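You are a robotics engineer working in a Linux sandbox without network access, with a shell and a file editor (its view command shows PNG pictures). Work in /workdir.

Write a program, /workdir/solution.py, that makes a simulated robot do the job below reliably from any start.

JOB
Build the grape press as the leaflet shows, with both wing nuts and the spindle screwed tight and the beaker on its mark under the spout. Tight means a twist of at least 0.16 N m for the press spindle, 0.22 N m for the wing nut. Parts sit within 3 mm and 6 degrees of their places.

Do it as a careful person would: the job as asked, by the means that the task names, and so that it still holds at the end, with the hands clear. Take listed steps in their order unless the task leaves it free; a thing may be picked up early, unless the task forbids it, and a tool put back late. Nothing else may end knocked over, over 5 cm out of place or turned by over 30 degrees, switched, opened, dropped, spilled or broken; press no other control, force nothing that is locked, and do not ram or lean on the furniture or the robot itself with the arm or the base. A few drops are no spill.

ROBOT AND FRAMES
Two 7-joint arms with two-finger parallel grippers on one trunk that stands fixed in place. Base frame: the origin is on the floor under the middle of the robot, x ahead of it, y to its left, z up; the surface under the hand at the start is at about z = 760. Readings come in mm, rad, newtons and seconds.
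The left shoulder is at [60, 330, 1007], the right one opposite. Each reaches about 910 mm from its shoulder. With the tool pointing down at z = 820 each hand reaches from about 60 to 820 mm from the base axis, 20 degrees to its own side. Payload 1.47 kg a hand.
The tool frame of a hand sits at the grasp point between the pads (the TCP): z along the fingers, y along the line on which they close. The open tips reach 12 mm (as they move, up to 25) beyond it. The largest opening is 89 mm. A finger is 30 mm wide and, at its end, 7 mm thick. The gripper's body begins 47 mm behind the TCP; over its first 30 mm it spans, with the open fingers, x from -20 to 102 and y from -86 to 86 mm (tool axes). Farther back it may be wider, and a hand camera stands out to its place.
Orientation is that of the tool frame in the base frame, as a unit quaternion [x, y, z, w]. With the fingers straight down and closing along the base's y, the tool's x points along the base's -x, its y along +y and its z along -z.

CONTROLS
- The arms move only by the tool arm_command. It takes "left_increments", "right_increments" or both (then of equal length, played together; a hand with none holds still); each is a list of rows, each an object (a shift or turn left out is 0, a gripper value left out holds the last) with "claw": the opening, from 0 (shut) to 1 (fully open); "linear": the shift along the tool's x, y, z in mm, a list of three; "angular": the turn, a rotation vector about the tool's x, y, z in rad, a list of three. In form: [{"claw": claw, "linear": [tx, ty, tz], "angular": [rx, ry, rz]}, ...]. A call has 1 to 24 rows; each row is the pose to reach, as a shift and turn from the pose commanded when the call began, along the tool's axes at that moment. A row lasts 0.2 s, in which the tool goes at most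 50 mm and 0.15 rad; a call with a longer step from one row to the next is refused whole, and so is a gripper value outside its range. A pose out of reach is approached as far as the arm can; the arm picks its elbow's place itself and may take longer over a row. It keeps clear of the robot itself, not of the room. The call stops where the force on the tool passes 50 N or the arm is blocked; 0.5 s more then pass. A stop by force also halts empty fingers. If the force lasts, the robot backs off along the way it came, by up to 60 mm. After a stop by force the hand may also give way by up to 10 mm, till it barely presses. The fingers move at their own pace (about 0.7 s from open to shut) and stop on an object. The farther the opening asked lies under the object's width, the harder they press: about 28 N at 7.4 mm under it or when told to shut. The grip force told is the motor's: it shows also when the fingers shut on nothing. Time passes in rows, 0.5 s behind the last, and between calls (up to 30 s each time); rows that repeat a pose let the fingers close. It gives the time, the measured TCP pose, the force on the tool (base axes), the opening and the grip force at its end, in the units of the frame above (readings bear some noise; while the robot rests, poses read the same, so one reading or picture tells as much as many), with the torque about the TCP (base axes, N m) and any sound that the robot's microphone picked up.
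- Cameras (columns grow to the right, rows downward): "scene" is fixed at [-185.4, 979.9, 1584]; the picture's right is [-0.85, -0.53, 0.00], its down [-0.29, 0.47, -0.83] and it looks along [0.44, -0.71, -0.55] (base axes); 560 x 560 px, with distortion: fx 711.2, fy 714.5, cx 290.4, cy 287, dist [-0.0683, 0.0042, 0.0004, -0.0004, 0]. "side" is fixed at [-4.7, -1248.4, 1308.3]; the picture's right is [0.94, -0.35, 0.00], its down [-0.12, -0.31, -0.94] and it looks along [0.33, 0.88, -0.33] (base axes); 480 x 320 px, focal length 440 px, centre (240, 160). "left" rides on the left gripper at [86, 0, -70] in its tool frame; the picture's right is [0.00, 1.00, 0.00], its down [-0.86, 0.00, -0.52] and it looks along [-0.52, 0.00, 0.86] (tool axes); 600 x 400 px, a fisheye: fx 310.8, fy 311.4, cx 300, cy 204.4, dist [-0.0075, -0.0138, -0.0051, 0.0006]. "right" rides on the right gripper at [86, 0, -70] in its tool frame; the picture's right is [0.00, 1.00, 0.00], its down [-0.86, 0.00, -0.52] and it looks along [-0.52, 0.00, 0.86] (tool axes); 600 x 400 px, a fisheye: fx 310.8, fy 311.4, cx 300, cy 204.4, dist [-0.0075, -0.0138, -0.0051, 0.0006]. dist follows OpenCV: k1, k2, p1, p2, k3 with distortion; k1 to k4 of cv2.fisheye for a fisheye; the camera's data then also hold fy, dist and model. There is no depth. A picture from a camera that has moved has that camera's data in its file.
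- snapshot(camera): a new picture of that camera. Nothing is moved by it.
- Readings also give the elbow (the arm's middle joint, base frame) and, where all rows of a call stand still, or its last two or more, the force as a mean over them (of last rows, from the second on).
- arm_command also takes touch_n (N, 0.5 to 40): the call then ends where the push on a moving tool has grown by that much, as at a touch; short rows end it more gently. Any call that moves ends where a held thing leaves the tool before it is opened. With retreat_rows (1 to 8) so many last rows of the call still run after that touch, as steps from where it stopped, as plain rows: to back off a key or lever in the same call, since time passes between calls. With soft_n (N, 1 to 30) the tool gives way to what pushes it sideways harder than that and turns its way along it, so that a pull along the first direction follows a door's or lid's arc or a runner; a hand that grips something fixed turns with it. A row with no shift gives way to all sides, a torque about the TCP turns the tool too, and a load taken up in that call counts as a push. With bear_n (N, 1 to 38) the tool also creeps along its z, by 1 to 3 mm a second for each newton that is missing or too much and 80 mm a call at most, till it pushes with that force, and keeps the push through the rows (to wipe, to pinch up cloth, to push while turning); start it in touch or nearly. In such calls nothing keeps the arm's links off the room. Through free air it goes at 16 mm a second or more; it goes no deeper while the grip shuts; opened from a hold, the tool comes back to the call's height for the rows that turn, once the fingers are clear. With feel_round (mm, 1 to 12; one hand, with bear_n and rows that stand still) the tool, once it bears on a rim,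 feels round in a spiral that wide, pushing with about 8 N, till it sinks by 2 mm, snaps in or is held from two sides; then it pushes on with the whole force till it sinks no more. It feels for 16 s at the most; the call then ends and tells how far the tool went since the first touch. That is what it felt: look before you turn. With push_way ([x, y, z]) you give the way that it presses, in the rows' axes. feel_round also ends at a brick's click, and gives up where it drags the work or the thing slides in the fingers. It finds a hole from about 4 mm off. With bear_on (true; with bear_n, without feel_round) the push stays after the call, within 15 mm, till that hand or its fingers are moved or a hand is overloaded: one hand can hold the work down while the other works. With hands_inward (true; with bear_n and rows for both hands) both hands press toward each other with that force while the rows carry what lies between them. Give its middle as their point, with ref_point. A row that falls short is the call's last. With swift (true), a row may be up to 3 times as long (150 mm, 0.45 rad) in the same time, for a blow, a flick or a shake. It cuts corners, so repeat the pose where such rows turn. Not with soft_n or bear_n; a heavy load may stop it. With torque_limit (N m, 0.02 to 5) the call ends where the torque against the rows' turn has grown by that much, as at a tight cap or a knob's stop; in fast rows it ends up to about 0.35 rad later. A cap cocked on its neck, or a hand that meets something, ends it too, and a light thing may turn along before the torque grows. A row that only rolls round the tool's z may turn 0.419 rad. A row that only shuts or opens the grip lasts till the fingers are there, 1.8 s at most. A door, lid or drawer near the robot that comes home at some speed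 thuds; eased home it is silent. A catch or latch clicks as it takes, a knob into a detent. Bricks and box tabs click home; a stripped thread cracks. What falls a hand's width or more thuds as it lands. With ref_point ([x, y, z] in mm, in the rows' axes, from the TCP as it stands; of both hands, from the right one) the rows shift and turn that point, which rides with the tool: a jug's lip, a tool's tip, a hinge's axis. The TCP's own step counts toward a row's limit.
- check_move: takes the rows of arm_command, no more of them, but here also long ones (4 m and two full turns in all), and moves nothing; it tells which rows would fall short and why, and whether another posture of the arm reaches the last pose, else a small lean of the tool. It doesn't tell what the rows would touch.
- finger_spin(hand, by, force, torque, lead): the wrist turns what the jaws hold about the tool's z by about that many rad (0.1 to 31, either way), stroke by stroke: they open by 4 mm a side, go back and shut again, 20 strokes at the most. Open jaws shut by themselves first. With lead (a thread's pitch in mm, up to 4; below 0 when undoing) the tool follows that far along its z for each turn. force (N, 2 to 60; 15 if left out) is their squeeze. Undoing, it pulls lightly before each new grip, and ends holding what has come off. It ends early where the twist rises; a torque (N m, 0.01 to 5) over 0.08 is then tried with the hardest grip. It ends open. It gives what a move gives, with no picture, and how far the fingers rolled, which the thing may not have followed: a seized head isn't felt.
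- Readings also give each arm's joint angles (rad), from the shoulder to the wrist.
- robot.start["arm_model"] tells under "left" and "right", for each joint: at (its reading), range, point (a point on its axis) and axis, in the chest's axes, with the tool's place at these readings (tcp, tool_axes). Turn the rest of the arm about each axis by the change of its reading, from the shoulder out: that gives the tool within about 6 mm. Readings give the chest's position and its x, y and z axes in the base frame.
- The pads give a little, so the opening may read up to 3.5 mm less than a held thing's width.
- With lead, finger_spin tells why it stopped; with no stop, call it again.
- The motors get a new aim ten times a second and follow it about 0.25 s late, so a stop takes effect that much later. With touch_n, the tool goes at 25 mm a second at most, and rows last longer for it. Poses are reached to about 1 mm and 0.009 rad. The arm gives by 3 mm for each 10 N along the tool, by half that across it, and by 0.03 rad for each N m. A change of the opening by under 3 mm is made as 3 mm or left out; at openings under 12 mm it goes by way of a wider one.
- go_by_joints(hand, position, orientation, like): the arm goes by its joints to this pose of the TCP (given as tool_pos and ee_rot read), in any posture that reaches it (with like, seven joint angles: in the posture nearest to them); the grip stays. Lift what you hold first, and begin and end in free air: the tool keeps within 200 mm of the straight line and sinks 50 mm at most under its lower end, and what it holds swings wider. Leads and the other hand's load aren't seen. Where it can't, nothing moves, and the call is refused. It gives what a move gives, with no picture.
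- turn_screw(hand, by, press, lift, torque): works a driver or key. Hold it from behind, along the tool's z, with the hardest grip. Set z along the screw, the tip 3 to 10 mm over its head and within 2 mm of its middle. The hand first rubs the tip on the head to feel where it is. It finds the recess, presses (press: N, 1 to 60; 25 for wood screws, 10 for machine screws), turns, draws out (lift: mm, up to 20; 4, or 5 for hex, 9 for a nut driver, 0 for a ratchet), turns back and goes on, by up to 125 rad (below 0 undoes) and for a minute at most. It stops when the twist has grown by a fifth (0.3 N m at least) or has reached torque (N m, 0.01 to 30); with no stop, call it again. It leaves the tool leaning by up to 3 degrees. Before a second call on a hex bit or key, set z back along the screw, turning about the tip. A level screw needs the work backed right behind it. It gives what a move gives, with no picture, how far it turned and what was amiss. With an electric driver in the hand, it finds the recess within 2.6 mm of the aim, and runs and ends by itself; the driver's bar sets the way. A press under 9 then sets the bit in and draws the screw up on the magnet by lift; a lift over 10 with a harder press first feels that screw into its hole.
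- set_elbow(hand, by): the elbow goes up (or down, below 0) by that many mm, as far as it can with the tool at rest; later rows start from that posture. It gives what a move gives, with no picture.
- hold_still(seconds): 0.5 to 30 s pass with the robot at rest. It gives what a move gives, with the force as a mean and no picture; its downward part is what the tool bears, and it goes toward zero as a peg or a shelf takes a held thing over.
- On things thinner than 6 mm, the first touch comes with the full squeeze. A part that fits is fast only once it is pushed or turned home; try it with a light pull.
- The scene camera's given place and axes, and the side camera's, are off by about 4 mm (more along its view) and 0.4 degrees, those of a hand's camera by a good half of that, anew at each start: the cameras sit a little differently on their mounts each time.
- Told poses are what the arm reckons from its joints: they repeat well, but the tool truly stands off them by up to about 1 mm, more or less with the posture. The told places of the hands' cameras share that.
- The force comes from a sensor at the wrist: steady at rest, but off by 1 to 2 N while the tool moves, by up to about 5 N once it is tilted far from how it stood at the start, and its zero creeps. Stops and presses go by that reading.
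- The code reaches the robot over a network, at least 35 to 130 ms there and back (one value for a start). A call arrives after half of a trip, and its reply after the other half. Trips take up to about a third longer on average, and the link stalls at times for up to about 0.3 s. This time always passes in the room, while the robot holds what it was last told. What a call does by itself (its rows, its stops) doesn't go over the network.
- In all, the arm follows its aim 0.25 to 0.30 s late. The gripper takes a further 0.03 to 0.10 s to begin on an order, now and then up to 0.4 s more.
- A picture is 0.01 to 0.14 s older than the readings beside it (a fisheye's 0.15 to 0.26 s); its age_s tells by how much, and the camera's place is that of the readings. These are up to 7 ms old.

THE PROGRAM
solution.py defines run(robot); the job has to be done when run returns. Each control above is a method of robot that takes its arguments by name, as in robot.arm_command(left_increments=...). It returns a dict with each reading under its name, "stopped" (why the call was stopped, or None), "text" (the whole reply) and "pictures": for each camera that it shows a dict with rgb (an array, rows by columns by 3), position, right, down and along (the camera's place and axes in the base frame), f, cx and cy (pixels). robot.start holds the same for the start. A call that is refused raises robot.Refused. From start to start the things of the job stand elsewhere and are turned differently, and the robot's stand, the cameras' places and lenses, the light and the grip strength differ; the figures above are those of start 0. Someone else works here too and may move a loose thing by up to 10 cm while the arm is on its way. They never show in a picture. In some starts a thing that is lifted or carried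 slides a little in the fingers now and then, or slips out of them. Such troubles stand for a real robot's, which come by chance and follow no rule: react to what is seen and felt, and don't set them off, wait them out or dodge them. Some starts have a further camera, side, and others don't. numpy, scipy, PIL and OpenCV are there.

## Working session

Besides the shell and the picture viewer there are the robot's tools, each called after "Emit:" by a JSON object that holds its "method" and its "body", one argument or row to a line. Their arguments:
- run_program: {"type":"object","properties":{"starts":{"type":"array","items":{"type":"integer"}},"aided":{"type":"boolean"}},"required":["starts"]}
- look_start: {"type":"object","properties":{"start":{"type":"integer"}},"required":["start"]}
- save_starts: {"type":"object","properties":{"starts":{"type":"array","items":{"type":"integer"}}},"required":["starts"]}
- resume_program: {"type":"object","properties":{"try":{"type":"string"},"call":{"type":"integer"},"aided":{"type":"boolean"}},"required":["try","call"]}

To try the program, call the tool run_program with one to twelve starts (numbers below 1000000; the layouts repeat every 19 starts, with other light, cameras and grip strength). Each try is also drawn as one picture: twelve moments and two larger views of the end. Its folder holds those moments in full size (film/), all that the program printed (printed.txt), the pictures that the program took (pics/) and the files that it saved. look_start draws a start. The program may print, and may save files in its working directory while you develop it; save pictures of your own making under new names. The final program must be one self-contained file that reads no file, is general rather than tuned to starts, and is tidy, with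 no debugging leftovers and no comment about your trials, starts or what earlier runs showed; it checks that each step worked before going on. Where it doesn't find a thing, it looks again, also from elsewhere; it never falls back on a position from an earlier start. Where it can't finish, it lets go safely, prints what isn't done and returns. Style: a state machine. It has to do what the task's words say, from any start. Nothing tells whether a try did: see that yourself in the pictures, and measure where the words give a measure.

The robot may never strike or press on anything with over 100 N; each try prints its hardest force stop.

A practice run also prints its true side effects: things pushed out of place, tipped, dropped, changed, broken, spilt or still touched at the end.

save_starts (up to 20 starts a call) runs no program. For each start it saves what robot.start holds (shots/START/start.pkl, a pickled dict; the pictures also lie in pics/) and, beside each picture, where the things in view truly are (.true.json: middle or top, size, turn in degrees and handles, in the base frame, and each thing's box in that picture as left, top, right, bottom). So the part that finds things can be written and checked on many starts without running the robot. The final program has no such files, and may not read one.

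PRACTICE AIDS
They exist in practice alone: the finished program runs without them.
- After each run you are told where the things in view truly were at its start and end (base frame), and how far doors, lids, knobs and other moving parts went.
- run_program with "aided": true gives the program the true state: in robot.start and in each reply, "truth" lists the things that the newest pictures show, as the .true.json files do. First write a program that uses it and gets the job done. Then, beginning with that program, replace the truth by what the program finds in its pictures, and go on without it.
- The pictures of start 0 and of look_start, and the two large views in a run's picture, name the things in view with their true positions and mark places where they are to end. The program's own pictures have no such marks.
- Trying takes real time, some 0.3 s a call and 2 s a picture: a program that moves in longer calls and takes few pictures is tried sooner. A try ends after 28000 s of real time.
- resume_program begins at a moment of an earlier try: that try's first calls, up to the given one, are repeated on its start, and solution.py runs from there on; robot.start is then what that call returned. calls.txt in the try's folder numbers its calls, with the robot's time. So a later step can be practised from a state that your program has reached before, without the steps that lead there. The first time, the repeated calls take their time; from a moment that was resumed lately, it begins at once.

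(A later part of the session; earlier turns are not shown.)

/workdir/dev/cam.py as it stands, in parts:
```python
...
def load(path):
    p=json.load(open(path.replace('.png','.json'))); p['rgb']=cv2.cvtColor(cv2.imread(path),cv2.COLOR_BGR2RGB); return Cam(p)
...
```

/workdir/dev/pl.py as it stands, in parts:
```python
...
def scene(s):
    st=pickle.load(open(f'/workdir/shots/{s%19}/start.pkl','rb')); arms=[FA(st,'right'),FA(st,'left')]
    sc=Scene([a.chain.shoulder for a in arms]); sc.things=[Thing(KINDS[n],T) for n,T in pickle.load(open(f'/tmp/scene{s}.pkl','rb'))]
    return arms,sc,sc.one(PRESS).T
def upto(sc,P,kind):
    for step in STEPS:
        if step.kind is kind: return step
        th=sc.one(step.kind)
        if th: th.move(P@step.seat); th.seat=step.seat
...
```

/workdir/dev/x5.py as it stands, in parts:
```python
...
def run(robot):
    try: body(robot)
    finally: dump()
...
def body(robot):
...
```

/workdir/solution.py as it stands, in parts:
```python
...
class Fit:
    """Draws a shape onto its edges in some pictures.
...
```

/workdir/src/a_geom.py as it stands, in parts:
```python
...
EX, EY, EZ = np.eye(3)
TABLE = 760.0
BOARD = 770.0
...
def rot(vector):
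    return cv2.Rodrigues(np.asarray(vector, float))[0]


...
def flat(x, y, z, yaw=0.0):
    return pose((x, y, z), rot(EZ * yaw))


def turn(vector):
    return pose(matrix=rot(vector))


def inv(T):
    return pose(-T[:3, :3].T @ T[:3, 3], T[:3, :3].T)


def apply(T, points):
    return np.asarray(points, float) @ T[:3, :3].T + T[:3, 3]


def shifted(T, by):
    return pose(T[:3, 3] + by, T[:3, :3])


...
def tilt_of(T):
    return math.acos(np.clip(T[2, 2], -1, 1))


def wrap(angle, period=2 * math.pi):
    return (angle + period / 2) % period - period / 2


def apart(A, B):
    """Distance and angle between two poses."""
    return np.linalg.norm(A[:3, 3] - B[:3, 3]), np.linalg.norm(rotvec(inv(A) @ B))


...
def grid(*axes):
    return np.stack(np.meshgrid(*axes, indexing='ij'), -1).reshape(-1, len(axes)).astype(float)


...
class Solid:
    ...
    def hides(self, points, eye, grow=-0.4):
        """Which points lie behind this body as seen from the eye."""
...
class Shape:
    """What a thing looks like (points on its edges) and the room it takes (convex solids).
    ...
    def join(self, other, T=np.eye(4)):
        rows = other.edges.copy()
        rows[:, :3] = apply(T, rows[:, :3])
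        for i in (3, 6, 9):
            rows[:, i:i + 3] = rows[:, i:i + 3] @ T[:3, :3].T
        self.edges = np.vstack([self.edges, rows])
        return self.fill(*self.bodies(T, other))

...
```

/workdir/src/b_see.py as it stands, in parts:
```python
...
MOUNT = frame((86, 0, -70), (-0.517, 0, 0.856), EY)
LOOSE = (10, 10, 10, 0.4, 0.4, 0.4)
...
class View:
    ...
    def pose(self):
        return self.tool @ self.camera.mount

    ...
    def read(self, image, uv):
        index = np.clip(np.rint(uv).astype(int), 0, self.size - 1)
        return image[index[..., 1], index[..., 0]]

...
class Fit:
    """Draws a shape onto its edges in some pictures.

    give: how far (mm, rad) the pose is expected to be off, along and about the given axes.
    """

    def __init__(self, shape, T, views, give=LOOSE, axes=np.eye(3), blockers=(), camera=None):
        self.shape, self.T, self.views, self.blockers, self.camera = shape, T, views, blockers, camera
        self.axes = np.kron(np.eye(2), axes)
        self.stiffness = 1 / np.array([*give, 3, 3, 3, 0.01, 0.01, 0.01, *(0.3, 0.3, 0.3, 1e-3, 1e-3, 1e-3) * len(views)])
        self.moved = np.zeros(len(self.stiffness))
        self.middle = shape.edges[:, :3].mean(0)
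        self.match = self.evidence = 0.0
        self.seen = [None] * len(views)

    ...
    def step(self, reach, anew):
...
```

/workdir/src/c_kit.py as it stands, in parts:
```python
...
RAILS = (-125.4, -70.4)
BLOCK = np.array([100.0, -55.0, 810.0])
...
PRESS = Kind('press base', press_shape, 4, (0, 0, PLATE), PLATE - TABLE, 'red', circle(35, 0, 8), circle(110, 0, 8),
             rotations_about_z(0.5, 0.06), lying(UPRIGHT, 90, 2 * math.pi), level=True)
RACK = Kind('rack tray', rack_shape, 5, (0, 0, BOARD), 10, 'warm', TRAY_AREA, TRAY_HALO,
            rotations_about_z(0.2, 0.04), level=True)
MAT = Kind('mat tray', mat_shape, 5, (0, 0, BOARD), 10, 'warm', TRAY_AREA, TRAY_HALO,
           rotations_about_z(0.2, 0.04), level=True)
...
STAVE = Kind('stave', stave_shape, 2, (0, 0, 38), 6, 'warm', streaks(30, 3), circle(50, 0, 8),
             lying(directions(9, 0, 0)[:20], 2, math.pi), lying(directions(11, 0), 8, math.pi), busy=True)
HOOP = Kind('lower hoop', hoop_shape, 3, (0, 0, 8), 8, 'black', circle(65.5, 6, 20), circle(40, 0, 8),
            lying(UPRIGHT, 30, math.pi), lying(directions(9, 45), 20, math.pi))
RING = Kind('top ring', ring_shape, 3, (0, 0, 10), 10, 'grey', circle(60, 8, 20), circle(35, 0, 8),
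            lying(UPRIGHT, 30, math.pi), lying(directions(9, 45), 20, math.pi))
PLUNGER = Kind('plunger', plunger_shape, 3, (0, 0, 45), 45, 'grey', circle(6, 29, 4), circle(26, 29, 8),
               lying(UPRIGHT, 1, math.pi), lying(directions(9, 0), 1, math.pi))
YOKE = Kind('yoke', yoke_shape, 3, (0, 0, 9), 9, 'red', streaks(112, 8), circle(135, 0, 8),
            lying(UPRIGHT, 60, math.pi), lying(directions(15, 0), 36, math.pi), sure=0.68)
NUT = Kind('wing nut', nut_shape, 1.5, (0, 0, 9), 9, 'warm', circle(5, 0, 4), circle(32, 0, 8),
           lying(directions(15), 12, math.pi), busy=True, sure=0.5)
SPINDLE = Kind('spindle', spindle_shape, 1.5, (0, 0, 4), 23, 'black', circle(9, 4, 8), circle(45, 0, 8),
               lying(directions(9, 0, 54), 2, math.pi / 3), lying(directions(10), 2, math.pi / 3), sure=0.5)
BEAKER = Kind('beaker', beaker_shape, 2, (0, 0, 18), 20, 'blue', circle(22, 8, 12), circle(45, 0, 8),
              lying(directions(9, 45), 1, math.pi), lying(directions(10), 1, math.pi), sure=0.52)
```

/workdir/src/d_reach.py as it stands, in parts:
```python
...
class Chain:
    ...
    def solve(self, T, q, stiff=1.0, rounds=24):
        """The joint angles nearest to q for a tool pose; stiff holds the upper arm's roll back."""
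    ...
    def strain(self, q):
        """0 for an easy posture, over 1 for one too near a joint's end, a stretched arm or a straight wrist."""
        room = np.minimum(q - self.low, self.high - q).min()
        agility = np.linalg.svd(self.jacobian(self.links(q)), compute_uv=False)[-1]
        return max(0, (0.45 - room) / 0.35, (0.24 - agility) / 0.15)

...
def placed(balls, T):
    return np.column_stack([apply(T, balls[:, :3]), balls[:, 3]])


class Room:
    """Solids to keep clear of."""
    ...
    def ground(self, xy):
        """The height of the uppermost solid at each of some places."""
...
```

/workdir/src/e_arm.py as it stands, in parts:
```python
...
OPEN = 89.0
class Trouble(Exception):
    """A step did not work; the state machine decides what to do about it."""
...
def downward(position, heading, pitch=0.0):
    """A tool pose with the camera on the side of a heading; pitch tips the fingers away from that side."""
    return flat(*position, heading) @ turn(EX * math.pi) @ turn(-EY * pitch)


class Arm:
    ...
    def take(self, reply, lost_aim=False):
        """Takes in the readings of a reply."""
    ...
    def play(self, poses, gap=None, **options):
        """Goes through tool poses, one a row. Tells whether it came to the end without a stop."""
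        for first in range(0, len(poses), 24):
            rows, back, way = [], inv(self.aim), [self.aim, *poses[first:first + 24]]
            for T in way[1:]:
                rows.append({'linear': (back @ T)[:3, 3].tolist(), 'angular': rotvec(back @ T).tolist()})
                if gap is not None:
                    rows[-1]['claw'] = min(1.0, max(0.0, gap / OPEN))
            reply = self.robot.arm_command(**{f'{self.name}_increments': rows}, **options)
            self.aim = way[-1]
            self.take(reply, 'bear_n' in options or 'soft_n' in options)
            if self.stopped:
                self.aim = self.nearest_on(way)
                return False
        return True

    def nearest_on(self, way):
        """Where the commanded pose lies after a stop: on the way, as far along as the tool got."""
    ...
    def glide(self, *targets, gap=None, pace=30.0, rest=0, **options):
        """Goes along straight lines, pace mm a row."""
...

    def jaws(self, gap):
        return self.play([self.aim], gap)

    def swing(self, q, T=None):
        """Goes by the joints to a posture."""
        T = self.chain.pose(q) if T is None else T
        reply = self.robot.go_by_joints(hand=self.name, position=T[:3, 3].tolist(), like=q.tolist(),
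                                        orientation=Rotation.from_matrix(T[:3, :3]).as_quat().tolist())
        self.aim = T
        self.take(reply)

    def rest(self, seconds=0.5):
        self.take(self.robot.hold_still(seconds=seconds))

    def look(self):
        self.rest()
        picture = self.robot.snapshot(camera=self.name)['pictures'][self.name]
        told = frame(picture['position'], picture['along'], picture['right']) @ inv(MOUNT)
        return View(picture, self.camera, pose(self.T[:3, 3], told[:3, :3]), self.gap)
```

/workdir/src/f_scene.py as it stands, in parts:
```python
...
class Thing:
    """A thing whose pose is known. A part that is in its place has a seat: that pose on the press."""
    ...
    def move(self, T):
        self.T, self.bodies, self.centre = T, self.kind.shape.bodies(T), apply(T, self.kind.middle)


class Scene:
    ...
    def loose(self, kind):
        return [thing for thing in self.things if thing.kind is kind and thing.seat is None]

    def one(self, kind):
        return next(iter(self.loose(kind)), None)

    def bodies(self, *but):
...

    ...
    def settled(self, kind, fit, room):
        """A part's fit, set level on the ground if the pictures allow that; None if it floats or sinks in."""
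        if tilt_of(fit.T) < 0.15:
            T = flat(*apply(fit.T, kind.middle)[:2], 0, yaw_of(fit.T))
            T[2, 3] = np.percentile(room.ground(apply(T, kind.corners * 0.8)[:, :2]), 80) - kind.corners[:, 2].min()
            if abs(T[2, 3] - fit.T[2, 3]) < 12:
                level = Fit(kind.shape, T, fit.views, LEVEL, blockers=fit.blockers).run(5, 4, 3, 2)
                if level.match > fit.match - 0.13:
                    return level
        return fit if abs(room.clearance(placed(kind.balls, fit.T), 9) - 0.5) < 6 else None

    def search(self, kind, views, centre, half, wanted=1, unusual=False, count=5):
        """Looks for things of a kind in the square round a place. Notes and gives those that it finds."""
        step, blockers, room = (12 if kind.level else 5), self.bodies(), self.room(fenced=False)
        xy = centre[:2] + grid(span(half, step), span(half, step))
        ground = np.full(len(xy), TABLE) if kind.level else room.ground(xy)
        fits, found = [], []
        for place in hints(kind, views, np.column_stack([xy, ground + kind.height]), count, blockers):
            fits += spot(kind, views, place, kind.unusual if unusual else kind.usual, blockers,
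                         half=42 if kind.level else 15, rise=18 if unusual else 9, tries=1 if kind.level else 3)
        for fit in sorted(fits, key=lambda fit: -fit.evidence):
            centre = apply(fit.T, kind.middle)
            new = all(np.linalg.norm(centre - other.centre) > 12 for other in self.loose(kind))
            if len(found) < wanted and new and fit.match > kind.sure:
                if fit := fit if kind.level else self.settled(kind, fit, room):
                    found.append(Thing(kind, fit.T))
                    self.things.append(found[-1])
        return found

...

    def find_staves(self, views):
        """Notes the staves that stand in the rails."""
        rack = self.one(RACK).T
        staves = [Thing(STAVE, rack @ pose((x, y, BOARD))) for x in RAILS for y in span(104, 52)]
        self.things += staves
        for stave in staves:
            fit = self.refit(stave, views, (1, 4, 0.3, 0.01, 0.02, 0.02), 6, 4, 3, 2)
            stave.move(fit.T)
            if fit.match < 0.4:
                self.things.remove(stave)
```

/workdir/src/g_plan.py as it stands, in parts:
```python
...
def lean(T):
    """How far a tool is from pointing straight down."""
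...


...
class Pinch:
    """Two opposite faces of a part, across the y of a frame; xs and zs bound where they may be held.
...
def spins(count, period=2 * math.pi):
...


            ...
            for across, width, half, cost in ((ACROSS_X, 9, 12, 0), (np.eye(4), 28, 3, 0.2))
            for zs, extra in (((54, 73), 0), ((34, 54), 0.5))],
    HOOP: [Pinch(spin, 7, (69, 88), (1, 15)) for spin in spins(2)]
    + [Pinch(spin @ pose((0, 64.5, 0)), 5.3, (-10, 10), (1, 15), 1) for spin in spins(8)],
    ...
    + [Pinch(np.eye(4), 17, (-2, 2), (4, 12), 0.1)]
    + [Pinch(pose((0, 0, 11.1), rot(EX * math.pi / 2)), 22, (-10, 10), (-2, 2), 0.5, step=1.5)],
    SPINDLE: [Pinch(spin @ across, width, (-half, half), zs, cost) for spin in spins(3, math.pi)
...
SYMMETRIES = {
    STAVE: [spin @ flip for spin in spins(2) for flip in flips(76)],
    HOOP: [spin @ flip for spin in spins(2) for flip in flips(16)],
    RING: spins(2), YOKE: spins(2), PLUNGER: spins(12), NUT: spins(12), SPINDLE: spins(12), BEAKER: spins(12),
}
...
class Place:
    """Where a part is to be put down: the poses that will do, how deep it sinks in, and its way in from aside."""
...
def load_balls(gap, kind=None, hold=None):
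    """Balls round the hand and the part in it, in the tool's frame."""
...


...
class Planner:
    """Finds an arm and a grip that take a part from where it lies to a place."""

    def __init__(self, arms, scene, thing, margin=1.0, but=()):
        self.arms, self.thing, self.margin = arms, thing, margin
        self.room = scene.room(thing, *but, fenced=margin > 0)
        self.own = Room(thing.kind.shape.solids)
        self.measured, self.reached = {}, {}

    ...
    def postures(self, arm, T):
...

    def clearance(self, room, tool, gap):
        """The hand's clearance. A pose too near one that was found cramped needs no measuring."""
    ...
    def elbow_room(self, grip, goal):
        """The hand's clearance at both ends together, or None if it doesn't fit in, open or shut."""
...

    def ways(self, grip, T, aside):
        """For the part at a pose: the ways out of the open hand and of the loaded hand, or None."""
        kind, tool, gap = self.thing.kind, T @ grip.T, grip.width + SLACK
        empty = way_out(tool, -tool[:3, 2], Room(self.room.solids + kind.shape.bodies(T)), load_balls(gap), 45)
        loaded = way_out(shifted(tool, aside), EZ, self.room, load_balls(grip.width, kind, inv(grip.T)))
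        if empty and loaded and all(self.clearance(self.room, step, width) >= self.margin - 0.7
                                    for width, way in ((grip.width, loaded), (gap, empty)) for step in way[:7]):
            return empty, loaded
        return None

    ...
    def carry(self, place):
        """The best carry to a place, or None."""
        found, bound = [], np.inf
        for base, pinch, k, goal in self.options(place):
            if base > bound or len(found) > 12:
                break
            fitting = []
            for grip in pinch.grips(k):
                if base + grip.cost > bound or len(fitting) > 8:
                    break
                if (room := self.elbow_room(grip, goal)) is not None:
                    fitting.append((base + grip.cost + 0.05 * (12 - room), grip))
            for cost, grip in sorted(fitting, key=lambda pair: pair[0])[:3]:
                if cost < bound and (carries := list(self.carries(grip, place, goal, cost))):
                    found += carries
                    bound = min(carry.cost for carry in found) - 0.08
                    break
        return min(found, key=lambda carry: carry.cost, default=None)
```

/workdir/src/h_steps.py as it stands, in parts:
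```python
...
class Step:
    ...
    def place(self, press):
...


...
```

```bash
cd /workdir && python3 - <<'EOF'
def sub(p,a,b,cnt=1):
    s=open(p).read(); assert a in s,(p,a); open(p,'w').write(s.replace(a,b,cnt))
# Fit: turning point
sub('src/b_see.py','''    give: how far (mm, rad) the pose is expected to be off, along and about the given axes.
    """

    def __init__(self, shape, T, views, give=LOOSE, axes=np.eye(3), blockers=(), camera=None):''','''    give: how far (mm, rad) the pose is expected to be off, along and about the given axes,
    which pass through the shape's middle or through a pivot.
    """

    def __init__(self, shape, T, views, give=LOOSE, axes=np.eye(3), blockers=(), camera=None, pivot=None):''')
sub('src/b_see.py','self.middle = shape.edges[:, :3].mean(0)','self.middle = shape.edges[:, :3].mean(0) if pivot is None else pivot')
sub('src/e_arm.py','''            self.take(reply, 'bear_n' in options or 'soft_n' in options)
            if self.stopped:
                self.aim = self.nearest_on(way)
                return False''','''            self.take(reply)
            if self.stopped:
                self.aim = self.T if 'torque_limit' in options else self.nearest_on(way)
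                return False''')
sub('src/e_arm.py','''    def jaws(self, gap):''','''    def trim(self):
        """Takes up what the tool lacks of its aim."""
        target, (far, angle) = self.aim, apart(self.T, self.aim)
        if far > 0.35 or angle > 0.004:
            self.aim = self.T
            self.glide(target)

    def jaws(self, gap):''')
sub('src/e_arm.py','''        reply = self.robot.go_by_joints(hand=self.name, position=T[:3, 3].tolist(), like=q.tolist(),
                                        orientation=Rotation.from_matrix(T[:3, :3]).as_quat().tolist())
        self.aim = T
        self.take(reply)
''','''        reply = self.robot.go_by_joints(hand=self.name, position=T[:3, 3].tolist(), like=q.tolist(),
                                        orientation=Rotation.from_matrix(T[:3, :3]).as_quat().tolist())
        self.aim = T
        self.take(reply)
        return not self.stopped
''')
EOF
cat > src/i_pilot.py <<'EOF'


# ---------------------------------------------------------------- through free air

CRUISE = TABLE + 110
BERTH = 12.0


def eye_pose(point, distance, heading, slant):
    """The tool pose whose camera faces a point from the side of a heading, slant off the vertical."""
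    T = downward((0, 0, 0), heading, slant - math.asin(-MOUNT[0, 2]))
    eye = T @ MOUNT
    return shifted(T, point - distance * eye[:3, 2] - eye[:3, 3])


class Pilot:
    """Takes one arm at a time through free air, while the other is parked."""

    def __init__(self, arms, scene):
        self.arms, self.scene, self.active = arms, scene, list(arms)
        self.phase = 0.0

    @staticmethod
    def ascent(arm, T, q, balls):
        """Tool poses and postures over a pose, from cruising height up."""
        stops, least = [], max(0, CRUISE - placed(balls, T)[:, 2].min())
        for rise in least + np.arange(0, 260, 50):
            high = shifted(T, rise * EZ)
            q = arm.chain.solve(high, q, stiff=40)
            if q is None or (rise > least and arm.chain.strain(q) > 1.1):
                break
            stops.append((high, q))
        return stops

    @staticmethod
    def clear(arm, start, end, balls, room):
        """Whether an arm can swing from one posture to another."""
        for q in np.linspace(start, end, 3 + int(np.abs(end - start) @ (16, 16, 12, 14, 8, 8, 4)))[1:-1]:
            hand = placed(balls, arm.chain.pose(q))
            if hand[:, 2].min() < CRUISE - 25 or room.clearance(np.vstack([hand, arm.chain.balls(q)]), BERTH) < BERTH:
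                return False
        return True

    def route(self, arm, T, q, balls, room):
        """The tool poses and postures between which an arm swings on its way to a pose."""
        ups, downs = self.ascent(arm, arm.aim, arm.q, balls), self.ascent(arm, T, q, balls)
        for i, j in sorted(itertools.product(range(len(ups)), range(len(downs))), key=sum):
            if self.clear(arm, ups[i][1], downs[j][1], balls, room):
                return [ups[i], downs[j]]
        for (_, start), (_, end) in zip(ups[-1:], downs[-1:]):
            for shoulder, elbow in ((-0.4, 1.9), (-0.1, 1.2), (-0.7, 1.6)):
                via = (start + end) / 2
                via[[1, 3]] = shoulder, elbow
                if self.clear(arm, start, via, balls, room) and self.clear(arm, via, end, balls, room):
                    return [ups[-1], (arm.chain.pose(via), via), downs[-1]]
        raise Trouble('there is no free way for the arm')

    def travel(self, arm, T, q, gap=None, held=None, hold=None):
        """Goes to a tool pose in free air; gap is the opening wanted there."""
        for other in [other for other in self.active if other is not arm]:
            self.park(other)
        self.active = [arm]
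        self.fly(arm, T, q, gap, held, hold)

    def fly(self, arm, T, q, gap=None, held=None, hold=None):
        balls = load_balls(arm.gap, held and held.kind, hold)
        (first, start), *stops = self.route(arm, T, q, balls, self.scene.room(held))
        moving = apart(first, arm.aim)[0] < 1 or arm.glide(first)
        for stop, end in stops:
            pieces = 1 + int(np.abs(end - start)[:6].max() / 1.3)
            for k in range(1, pieces + 1):
                moving = moving and arm.swing(start + (end - start) * k / pieces, stop if k == pieces else None)
            start = end
        if apart(T, stops[-1][0])[0] > 1 or (gap and abs(gap - arm.gap) > 2):
            moving = moving and arm.glide(T, gap=gap)
        if not moving:
            raise Trouble(f'the {arm.name} arm was stopped on its way')

    def park(self, arm):
        side = np.sign(arm.chain.shoulder[1])
        T = downward(arm.chain.shoulder + (140, 310 * side, 130), 1.15 * side)
        self.fly(arm, T, arm.chain.postures(T)[0])
        self.active.remove(arm)

    def outlooks(self, arm, point, distance, slants, but):
        """For each slant, a pose and posture from which an arm's camera sees a point; as unlike as may be."""
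        room, blockers, balls = self.scene.room(), self.scene.bodies(*but), load_balls(OPEN)
        chosen, bearings = [], []
        for slant in slants:
            options = []
            for heading in self.phase + np.arange(12) * math.pi / 6:
                T = eye_pose(point, distance, heading, slant)
                eye, hand = (T @ MOUNT)[:3, 3], placed(balls, T)
                if room.clearance(hand, FREE) < FREE or any(body.hides(point[None], eye)[0] for body in blockers):
                    continue
                for q in arm.chain.postures(T)[:1]:
                    if room.clearance(arm.chain.balls(q), FREE) >= FREE:
                        novelty = min([abs(wrap(heading - other)) for other in bearings], default=2)
                        effort = arm.chain.strain(q) ** 2 + 0.1 * abs(q[4]) + 0.02 * abs(q[6] - arm.q[6])
                        options.append((effort - min(novelty, 2), heading, T, q))
            if options:
                _, heading, T, q = min(options, key=lambda option: option[0])
                bearings.append(heading), chosen.append((T, q))
        return sorted(chosen, key=lambda outlook: outlook[1][6], reverse=bool(arm.q[6] > 0))

    def look_at(self, point, distance, slants, arm=None, but=()):
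        """Pictures of a point from several sides, never twice from the same places."""
        self.phase += 0.2
        best = []
        for each in [arm] if arm else sorted(self.arms, key=lambda each: each not in self.active):
            for far in (distance, distance + 60, distance + 130):
                if len(best) < len(slants) and len(outlooks := self.outlooks(each, point, far, slants, but)) > len(best):
                    arm, best = each, outlooks
        views = []
        for T, q in best:
            self.travel(arm, T, q, OPEN)
            views.append(arm.look())
        return views
EOF
python3 - <<'EOF'
import pickle,numpy as np
np.set_printoptions(suppress=True,precision=2,linewidth=200)
for s in range(19):
    st=pickle.load(open(f'/workdir/shots/{s}/start.pkl','rb'))
    print(s,st['chest position'],st['left_tool_pos'],st['right_tool_pos'],st['left_ee_rot'],st['right_ee_rot'],st['left_joint angles'],st['right_joint angles'])
print(st['arm_model']['left'])
EOF
```

```text
0 [-0.0, 0.1, 1006.9] [400.0, 400.6, 1086.0] [462.5, 12.5, 1106.6] [0.0, 1.0, 0.0, 0.0] [0.001, 1.0, 0.0, 0.002] [-0.616, -0.469, 0.312, 2.122, 0.141, 1.47, 2.793] [0.618, 0.194, 0.103, 1.403, -0.023, 1.543, -2.421]
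1 [0.0, 0.1, 1007.2] [426.2, 181.2, 1050.7] [431.7, -167.6, 1049.7] [0.0, 1.0, 0.0, 0.0] [0.001, 1.0, 0.0, 0.001] [0.684, -0.297, -0.257, 2.094, -0.077, 1.335, -2.686] [1.482, -0.435, -0.881, 2.053, -0.339, 1.386, -2.428]
2 [0.3, 0.1, 1007.0] [327.9, 214.7, 1129.4] [389.3, -47.2, 1080.0] [0.002, 1.0, 0.0, 0.0] [0.001, 1.0, 0.001, 0.001] [1.152, -0.703, -0.45, 2.096, -0.288, 1.693, -2.382] [0.644, -0.154, 0.059, 1.885, 0.009, 1.408, -2.438]
3 [-0.0, 0.0, 1007.1] [412.4, 210.1, 1086.5] [367.4, -136.5, 1108.4] [0.0, 1.0, 0.0, 0.0] [0.0, 1.0, 0.001, 0.001] [0.649, -0.372, -0.258, 2.054, -0.094, 1.449, -2.721] [1.007, -0.408, -0.342, 2.009, -0.134, 1.518, -2.445]
4 [-0.1, 0.1, 1007.0] [412.0, 210.3, 1025.1] [445.8, -202.9, 1069.2] [0.0, 1.0, 0.0, 0.0] [0.0, 1.0, -0.001, 0.0] [0.661, -0.377, -0.284, 2.232, -0.108, 1.276, -2.716] [1.765, -0.702, -1.035, 1.965, -0.59, 1.583, -2.295]
5 [0.1, -0.0, 1006.9] [391.2, 248.3, 1103.8] [382.1, -83.5, 1070.5] [-0.001, 1.0, 0.0, 0.001] [0.0, 1.0, 0.0, 0.0] [1.464, -0.778, -0.768, 2.047, -0.517, 1.691, -2.347] [0.801, -0.251, -0.129, 2.004, -0.031, 1.388, -2.459]
6 [0.3, 0.0, 1006.9] [380.8, 263.5, 1078.4] [483.8, -87.1, 1119.1] [0.0, 1.0, 0.0, 0.0] [0.001, 1.0, 0.0, 0.0] [1.169, -0.712, -0.656, 2.176, -0.41, 1.566, -2.499] [0.335, 0.056, 0.194, 1.541, -0.01, 1.546, -2.613]
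7 [-0.0, -0.1, 1007.0] [462.1, 438.3, 1024.2] [458.5, -62.9, 1024.1] [0.001, 1.0, 0.0, 0.0] [0.0, 1.0, 0.0, 0.0] [-0.887, -0.25, 0.56, 2.094, 0.138, 1.262, 2.758] [1.033, 0.003, -0.443, 1.873, 0.002, 1.265, -2.552]
8 [-0.0, -0.1, 1007.0] [357.4, 159.6, 1123.9] [427.3, -177.1, 1023.7] [0.0, 1.0, -0.001, 0.0] [0.0, 1.0, 0.0, 0.0] [0.918, -0.463, -0.29, 2.009, -0.127, 1.578, -2.485] [1.431, -0.456, -0.871, 2.143, -0.354, 1.319, -2.435]
9 [0.1, 0.0, 1007.1] [345.5, 307.8, 1107.5] [390.1, -26.5, 1048.5] [0.001, 1.0, 0.0, 0.001] [0.0, 1.0, 0.0, -0.001] [1.103, -0.864, -0.585, 2.169, -0.44, 1.728, -2.52] [0.648, -0.105, 0.091, 1.92, 0.01, 1.326, -2.407]
10 [0.0, -0.0, 1007.0] [413.9, 206.9, 1037.3] [420.5, -193.6, 1040.3] [0.0, 1.0, 0.0, 0.0] [0.001, 1.0, 0.0, 0.001] [0.665, -0.37, -0.279, 2.19, -0.103, 1.309, -2.712] [1.429, -0.536, -0.852, 2.135, -0.401, 1.393, -2.414]
11 [0.1, 0.2, 1006.9] [410.5, 215.4, 1074.6] [382.3, -84.6, 1097.9] [-0.003, 1.0, -0.003, 0.0] [0.002, 1.0, 0.0, -0.001] [1.368, -0.593, -0.78, 2.084, -0.4, 1.506, -2.428] [0.777, -0.243, -0.108, 1.918, -0.026, 1.466, -2.464]
12 [0.0, -0.2, 1007.0] [364.1, 144.1, 1127.7] [495.1, -297.6, 1022.3] [0.0, 1.0, 0.0, 0.0] [0.001, 1.0, 0.0, 0.0] [1.054, -0.428, -0.377, 1.96, -0.154, 1.583, -2.435] [1.257, -0.311, -1.051, 2.025, -0.281, 1.286, -2.833]
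13 [-0.1, 0.1, 1007.1] [453.6, 299.4, 1025.6] [384.7, -71.3, 1059.0] [0.001, 1.0, 0.0, 0.0] [-0.001, 1.0, 0.0, -0.001] [0.932, -0.396, -0.73, 2.154, -0.271, 1.299, -2.826] [0.717, -0.216, -0.04, 2.005, -0.009, 1.354, -2.463]
14 [0.0, 0.1, 1007.0] [408.2, 281.2, 1127.9] [458.6, -55.9, 1028.2] [0.0, 1.0, 0.0, 0.0] [0.0, 1.0, 0.0, 0.0] [0.866, -0.49, -0.52, 1.967, -0.237, 1.607, -2.754] [0.517, 0.017, 0.086, 1.843, -0.002, 1.281, -2.539]
15 [0.2, -0.0, 1007.1] [402.1, 229.4, 1059.5] [374.1, -115.3, 1087.4] [0.0, 1.0, 0.001, 0.001] [0.0, 1.0, -0.001, -0.001] [1.442, -0.717, -0.822, 2.15, -0.504, 1.534, -2.36] [0.96, -0.346, -0.293, 2.026, -0.099, 1.45, -2.447]
16 [0.0, 0.2, 1006.9] [427.8, 477.7, 1076.5] [462.7, 15.9, 1057.6] [0.0, 1.0, 0.001, 0.001] [0.0, 1.0, 0.0, -0.001] [-0.817, -0.304, 0.367, 2.014, 0.108, 1.412, 2.66] [0.553, 0.183, 0.176, 1.559, -0.031, 1.403, -2.409]
17 [-0.0, -0.0, 1006.9] [344.3, 185.8, 1104.9] [380.5, -92.8, 1088.6] [0.0, 1.0, 0.0, 0.0] [0.001, 1.0, 0.001, 0.0] [1.094, -0.602, -0.428, 2.126, -0.236, 1.574, -2.409] [0.805, -0.271, -0.143, 1.97, -0.037, 1.44, -2.468]
18 [0.0, -0.0, 1007.1] [362.0, 149.2, 1081.9] [391.9, -245.7, 1085.0] [0.0, 1.0, 0.0, 0.0] [0.0, 1.0, 0.002, 0.001] [1.075, -0.476, -0.41, 2.121, -0.185, 1.464, -2.416] [1.323, -0.707, -0.733, 2.115, -0.449, 1.587, -2.426]
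{'at': [1.07442, -0.47595, -0.41015, 2.1211, -0.18483, 1.46398, -2.41641], 'range': [[-3.05433, 3.05433], [-2.02458, 2.05949], [-3.05433, 3.05433], [-0.05236, 3.15905], [-3.05433, 3.05433], [-1.65806, 3.10669], [-3.05433, 3.05433]], 'point': [[60.0, 330.0, 0.0], [60.0, 330.0, 0.0], [-3.9, 448.1, 260.4], [34.8, 420.4, 282.5], [305.2, 199.7, 321.7], [305.2, 199.7, 321.7], [362.0, 149.3, 224.7]], 'axis': [[0.0, 0.0, -1.0], [0.8793, 0.4763, 0.0], [0.2183, -0.4029, -0.8888], [0.6375, 0.7485, -0.1827], [-0.7439, 0.6597, 0.1066], [0.6635, 0.7482, 0.0], [0.0, 0.0, 1.0]], 'slides': [False, False, False, False, False, False, False], 'tcp': [362.0, 149.3, 74.9], 'tool_axes': [[-1.0, 0.0003, 0.0], [0.0003, 1.0, 0.0], [0.0, 0.0, -1.0]]}
```

```bash
cd /workdir && python3 - <<'EOF'
def sub(p,a,b,cnt=1):
    s=open(p).read(); assert a in s,(p,a); open(p,'w').write(s.replace(a,b,cnt))
p='src/f_scene.py'
sub(p,'''        return fit if abs(room.clearance(placed(kind.balls, fit.T), 9) - 0.5) < 6 else None
''','''        if abs(room.clearance(placed(kind.balls, fit.T), 9) - 0.5) > 6:
            return None
        corners = apply(fit.T, kind.corners)
        gaps = corners[:, 2] - room.ground(corners[:, :2])
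        gap = gaps[gaps > -2.5].min(initial=9)
        if gap < 2.5:
            give = (3, 3, 0.15, 0.1, 0.1, 0.1)
            return Fit(kind.shape, shifted(fit.T, -gap * EZ), fit.views, give, blockers=fit.blockers).run(2, 2)
        return fit
''')
sub(p,'''            new = all(np.linalg.norm(centre - other.centre) > 12 for other in self.loose(kind))''',
'''            new = all(np.linalg.norm(centre - other.centre) > 12 for other in self.things if other.kind is kind)''')
sub(p,'''    def find_staves(self, views):''','''    def assembly(self, *but):
        """The shape of the press with the parts that are in their places."""
        shape = Shape(PRESS.shape.step).join(PRESS.shape)
        for thing in self.things:
            if thing.seat is not None and thing not in but:
                shape.join(thing.kind.rough, thing.seat)
        return shape

    def move_press(self, T):
        self.one(PRESS).move(T)
        for thing in self.things:
            if thing.seat is not None:
                thing.move(T @ thing.seat)

    def fit_press(self, views, T, give, *but, **options):
        """Fits the press as it stands; the things in but only hide it."""
        hiding = [thing for thing in self.things if thing.kind is not PRESS and (thing.seat is None or thing in but)]
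        return Fit(self.assembly(*but), T, views, (give, give, 0.4, 1e-3, 1e-3, give / 100),
                   blockers=[body for thing in hiding for body in thing.bodies], **options).run(6, 5, 4, 3, 2, 1.5)

    def find_staves(self, views):''')
p='src/g_plan.py'
sub(p,'''            for zs, extra in (((54, 73), 0), ((34, 54), 0.5))],''','''            for zs, extra in (((54, 73), 0), ((34, 54), 0.5))]
    + [Pinch(pose((0, 0, 38), rot(EX * math.pi / 2)), 76, (-2.5, 2.5), (-12, 12), 1, step=1.5)],''')
sub(p,'''    + [Pinch(pose((0, 0, 11.1), rot(EX * math.pi / 2)), 22, (-10, 10), (-2, 2), 0.5, step=1.5)],''',
'''    + [Pinch(pose((0, 0, 11.1), rot(EX * math.pi / 2)), 22.2, xs, (-1.5, 1.5), cost, skew, 1.2)
       for xs, skew, cost in (((-1, 1), 10.5, 0.2), ((7, 12), 0, 0.8), ((-12, -7), 0, 0.8))],''')
sub(p,'''    def __init__(self, arms, scene, thing, margin=1.0, but=()):
        self.arms, self.thing, self.margin = arms, thing, margin
        self.room = scene.room(thing, *but, fenced=margin > 0)''','''    def __init__(self, arms, scene, thing, margin, failed=(), but=()):
        self.arms, self.thing, self.margin, self.failed = arms, thing, margin, failed
        self.room = scene.room(thing, *but, fenced=margin > 0)''')
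sub(p,'''                if (room := self.elbow_room(grip, goal)) is not None:
                    fitting.append((base + grip.cost + 0.05 * (12 - room), grip))''','''                if (room := self.elbow_room(grip, goal)) is not None:
                    fitting.append((base + grip.cost + 0.05 * (12 - room) + self.doubt(grip), grip))''')
sub(p,'''    def ways(self, grip, T, aside):''','''    def doubt(self, grip):
        """What speaks against a grip that is like those that have failed."""
        gaps = [apart(self.thing.T @ grip.T, tool) for tool in self.failed]
        return sum(0.6 * max(0, 1 - far / 12 - angle / 0.5) for far, angle in gaps)

    def ways(self, grip, T, aside):''')
s=open(p).read()
s+='''

# ---------------------------------------------------------------- changing the grip

ON_SIDE = turn(EX * math.pi / 2)
RESTS = {
    STAVE: [(turn(EY * math.pi / 2), SYMMETRIES[STAVE])],
    NUT: [(np.eye(4), spins(12)), (ON_SIDE, spins(2))],
    SPINDLE: [(turn(EX * 1.22), spins(6))],
    BEAKER: [(np.eye(4), spins(12)), (ON_SIDE, spins(12))],
    **{kind: [(np.eye(4), SYMMETRIES[kind])] for kind in (HOOP, RING, YOKE, PLUNGER)},
}


def holders(kind, rack):
    """The places on the rack that hold a part ready for a firm grip."""
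    if kind is STAVE:
        return [Place([rack @ pose((x, y, BOARD)) @ same for same in SYMMETRIES[kind]], 15)
                for y in span(104, 52) for x in RAILS[::-1]]
    if kind is NUT:
        return [Place([rack @ flat(x, y, 792.3, yaw) @ ON_SIDE @ same for same in spins(2)])
                for y in (-70, 20) for x in RAILS[::-1] for yaw in (0, math.pi)]
    return [Place([rack @ pose(BLOCK + 18 * EZ) @ same for same in spins(12)], 38)] if kind is SPINDLE else []


def perches(scene, thing):
    """Free places to put a part down for a new grip."""
    kind, places, spots = thing.kind, holders(thing.kind, scene.one(RACK).T), []
    standing = Room([body for body in scene.bodies(thing) if body.corners[:, 2].max() > BOARD + 1])
    for tray in (MAT, RACK):
        points = apply(scene.one(tray).T, grid(span(100, 20), span(80, 20), [BOARD]))
        spots.append(max(points, key=lambda point: standing.clearance(np.array([[*point, 0]]), 120)))
    for (rest, symmetries), spot_ in itertools.product(RESTS[kind], spots):
        on_ground = shifted(rest, -np.array([*apply(rest, kind.middle)[:2], apply(rest, kind.corners)[:, 2].min()]))
        for spin in spins(6) if tilt_of(rest) > 0.1 or len(symmetries) < 4 else spins(1):
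            places.append(Place([pose(spot_) @ spin @ on_ground @ same for same in symmetries]))
    others = scene.room(thing, scene.one(RACK), scene.one(MAT), fenced=False)
    return [place for place in places if others.clearance(placed(kind.balls, place.poses[0]), 6) >= 6
            and min(far + 50 * angle for far, angle in (apart(T, thing.T) for T in place.poses)) > 20]


def detour(arms, scene, thing, place, margin, failed):
    """A carry to a perch from which a part can be taken to its place; else to any perch, or None."""
    planner, fallback = Planner(arms, scene, thing, margin, failed), None
    for perch in perches(scene, thing)[:16]:
        if carry := planner.carry(perch):
            if Planner(arms, scene, Thing(thing.kind, carry.goal), margin, but=[thing]).carry(place):
                return carry
            fallback = fallback or carry
    return fallback
'''
open(p,'w').write(s)
EOF
cat > /tmp/p6.py <<'EOF'
exec(open('/workdir/dev/pl.py').read())
def d(c): return '%s w%.0f c%.2f/%.2f %.0f>%.0f'%(c.arm.name,c.grip.width,c.cost,c.grip.cost,np.degrees(lean(c.thing.T@c.grip.T)),np.degrees(lean(c.goal@c.grip.T))) if c else 'FAIL'
for s in map(int,sys.argv[1:]):
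    arms,sc,P=scene(s); step=upto(sc,P,NUT); M=sc.one(MAT).T
    for th in sc.loose(NUT):
        if tilt_of(th.T)<0.2: continue
        t=time.time(); c=detour(arms,sc,th,step.place(P),0.3,()); t=time.time()-t
        out=f'{s} axis {th.T[:3,2].round(2)} {d(c)} {t:.1f}s'
        if c:
            out+=f' at {apply(inv(sc.one(RACK).T),c.goal[:3,3]).round(0)} {c.goal[:3,2].round(1)}'
            for st in STEPS[14:16]: out+=' | '+d(Planner(arms,sc,Thing(NUT,c.goal),0.3,but=[th]).carry(st.place(P)))
        print(out)
EOF
(OPENBLAS_NUM_THREADS=1 timeout -s INT 560 python3 -u /tmp/p6.py $(seq 0 8) > /tmp/o1.txt 2>&1 &) ; OPENBLAS_NUM_THREADS=1 timeout -s INT 560 python3 -u /tmp/p6.py $(seq 9 18) > /tmp/o2.txt 2>&1; sleep 5; cat /tmp/o1.txt /tmp/o2.txt
```

```text
0 axis [-1.   -0.03 -0.07] right w40 c0.34/0.04 8>7 4.2s at [-70. -70. 792.] [-0. -1.  0.] | right w40 c1.28/0.07 45>45 | right w40 c1.28/0.07 45>45
0 axis [-0.64 -0.76 -0.07] right w40 c1.24/0.75 20>17 4.4s at [-70. -70. 792.] [-0. -1.  0.] | right w40 c1.28/0.07 45>45 | right w40 c1.28/0.07 45>45
1 axis [-0.91 -0.41 -0.01] right w22 c1.60/0.34 6>15 3.8s at [-70. -70. 792.] [ 0. -1. -0.] | right w40 c0.88/0.02 30>60 | right w40 c0.88/0.02 30>60
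1 axis [-0.42  0.9  -0.08] right w40 c0.96/0.44 11>21 3.1s at [-70. -70. 792.] [ 0. -1. -0.] | right w40 c0.88/0.02 30>60 | right w40 c0.88/0.02 30>60
2 axis [-0.96 -0.26 -0.07] right w22 c1.25/0.03 12>0 0.9s at [-70. -70. 792.] [-0. -1.  0.] | right w40 c0.83/0.03 45>45 | right w40 c0.83/0.03 45>45
2 axis [-0.96 -0.27 -0.04] right w22 c1.68/0.51 18>0 1.2s at [-70. -70. 792.] [-0. -1.  0.] | right w40 c0.83/0.03 45>45 | right w40 c0.83/0.03 45>45
3 axis [-1.    0.04 -0.01] right w22 c1.12/0.56 19>0 0.5s at [-70. -70. 792.] [-0. -1.  0.] | right w40 c0.84/0.03 45>45 | right w40 c0.84/0.03 45>45
3 axis [-0.26  0.95  0.16] right w40 c0.75/0.28 10>15 0.9s at [-70. -70. 792.] [-0. -1.  0.] | right w40 c0.84/0.03 45>45 | right w40 c0.84/0.03 45>45
4 axis [ 0.44 -0.89 -0.08] right w40 c0.63/0.18 5>15 0.7s at [-70. -70. 792.] [ 0. -1.  0.] | right w40 c0.88/0.03 45>45 | right w40 c0.85/0.03 45>45
4 axis [-0.92  0.39  0.  ] right w22 c1.13/0.56 20>0 0.5s at [-70. -70. 792.] [ 0. -1.  0.] | right w40 c0.88/0.03 45>45 | right w40 c0.85/0.03 45>45
5 axis [-0.99  0.14 -0.07] right w22 c1.44/0.07 25>30 1.1s at [-70. -70. 792.] [-0.1 -1.  -0. ] | right w40 c0.83/0.03 45>45 | right w40 c0.84/0.03 45>45
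6 axis [-0.92  0.39  0.03] right w22 c1.71/0.24 9>30 2.1s at [-70. -70. 792.] [-0. -1.  0.] | right w40 c0.97/0.04 31>60 | right w40 c0.97/0.04 31>60
6 axis [ 0.04 -1.   -0.07] right w40 c0.65/0.07 4>15 2.1s at [-70. -70. 792.] [-0. -1.  0.] | right w40 c0.97/0.04 31>60 | right w40 c0.97/0.04 31>60
7 axis [ 0.94 -0.34 -0.1 ] right w40 c0.51/0.14 21>15 5.4s at [-70. -70. 792.] [ 0. -1.  0.] | right w40 c1.04/0.04 31>60 | right w40 c1.04/0.04 31>60
9 axis [ 0.82  0.57 -0.09] right w40 c1.26/0.48 26>31 2.9s at [-70. -70. 792.] [ 0. -1.  0.] | right w40 c0.83/0.03 45>45 | right w40 c0.83/0.03 45>45
9 axis [-0.91 -0.41 -0.07] right w40 c0.75/0.23 11>21 0.8s at [-70. -70. 792.] [ 0. -1.  0.] | right w40 c0.83/0.03 45>45 | right w40 c0.83/0.03 45>45
10 axis [ 0.34 -0.94  0.1 ] right w40 c0.67/0.21 7>15 4.5s at [-70. -70. 792.] [ 0. -1.  0.] | right w40 c1.05/0.04 31>60 | right w40 c1.05/0.04 31>60
10 axis [ 0.06  0.99 -0.08] right w40 c0.60/0.14 5>15 4.0s at [-70. -70. 792.] [ 0. -1.  0.] | right w40 c1.05/0.04 31>60 | right w40 c1.05/0.04 31>60
11 axis [-0.48  0.68 -0.56] right w40 c0.65/0.16 4>30 0.5s at [-70. -70. 792.] [-0. -1.  0.] | right w40 c0.83/0.03 45>45 | right w40 c0.83/0.03 45>45
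11 axis [-0.8   0.59 -0.06] right w22 c0.86/0.26 16>0 0.5s at [-70. -70. 792.] [-0. -1.  0.] | right w40 c0.83/0.03 45>45 | right w40 c0.83/0.03 45>45
12 axis [0.49 0.87 0.01] FAIL 9.0s
12 axis [ 0.99 -0.12 -0.05] right w22 c1.07/0.51 20>0 1.4s at [-70. -70. 792.] [-0. -1. -0.] | right w40 c0.99/0.04 31>60 | right w40 c0.99/0.04 31>60
13 axis [-0.74  0.67 -0.06] right w22 c1.01/0.51 15>0 0.3s at [-70. -70. 792.] [-0. -1. -0.] | right w40 c0.83/0.03 45>45 | right w40 c0.83/0.03 45>45
14 axis [-0.39  0.92 -0.06] right w22 c1.86/0.37 30>15 1.7s at [-70. -70. 792.] [-0. -1. -0.] | right w40 c0.83/0.03 45>45 | right w40 c0.85/0.03 45>45
15 axis [ 0.83 -0.55 -0.08] right w40 c0.62/0.18 5>15 0.7s at [-70. -70. 792.] [ 0. -1.  0.] | right w40 c0.83/0.03 45>45 | right w40 c0.85/0.03 45>45
16 axis [ 0.11  0.83 -0.55] right w40 c1.03/0.60 18>15 2.9s at [-70. -70. 792.] [ 0. -1. -0.] | right w40 c0.89/0.02 30>60 | right w40 c0.89/0.02 30>60
16 axis [-0.21 -0.81 -0.55] right w40 c1.31/0.79 33>0 3.1s at [-70. -70. 792.] [ 0. -1. -0.] | right w40 c0.89/0.02 30>60 | right w40 c0.89/0.02 30>60
17 axis [ 0.46  0.89 -0.07] right w22 c1.44/0.14 16>0 1.8s at [-70. -70. 792.] [-0. -1.  0.] | right w40 c0.91/0.02 30>60 | right w40 c0.87/0.02 30>60
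17 axis [ 0.5  -0.86  0.08] right w40 c0.11/0.01 5>0 1.3s at [-70. -70. 792.] [-0. -1.  0.] | right w40 c0.91/0.02 30>60 | right w40 c0.87/0.02 30>60
18 axis [-1.    0.07 -0.06] right w22 c1.40/0.17 3>15 0.8s at [-70. -70. 792.] [-0. -1.  0.] | right w40 c0.83/0.03 45>45 | right w40 c0.83/0.03 45>45
18 axis [ 0.64  0.03 -0.76] FAIL 6.4s
```

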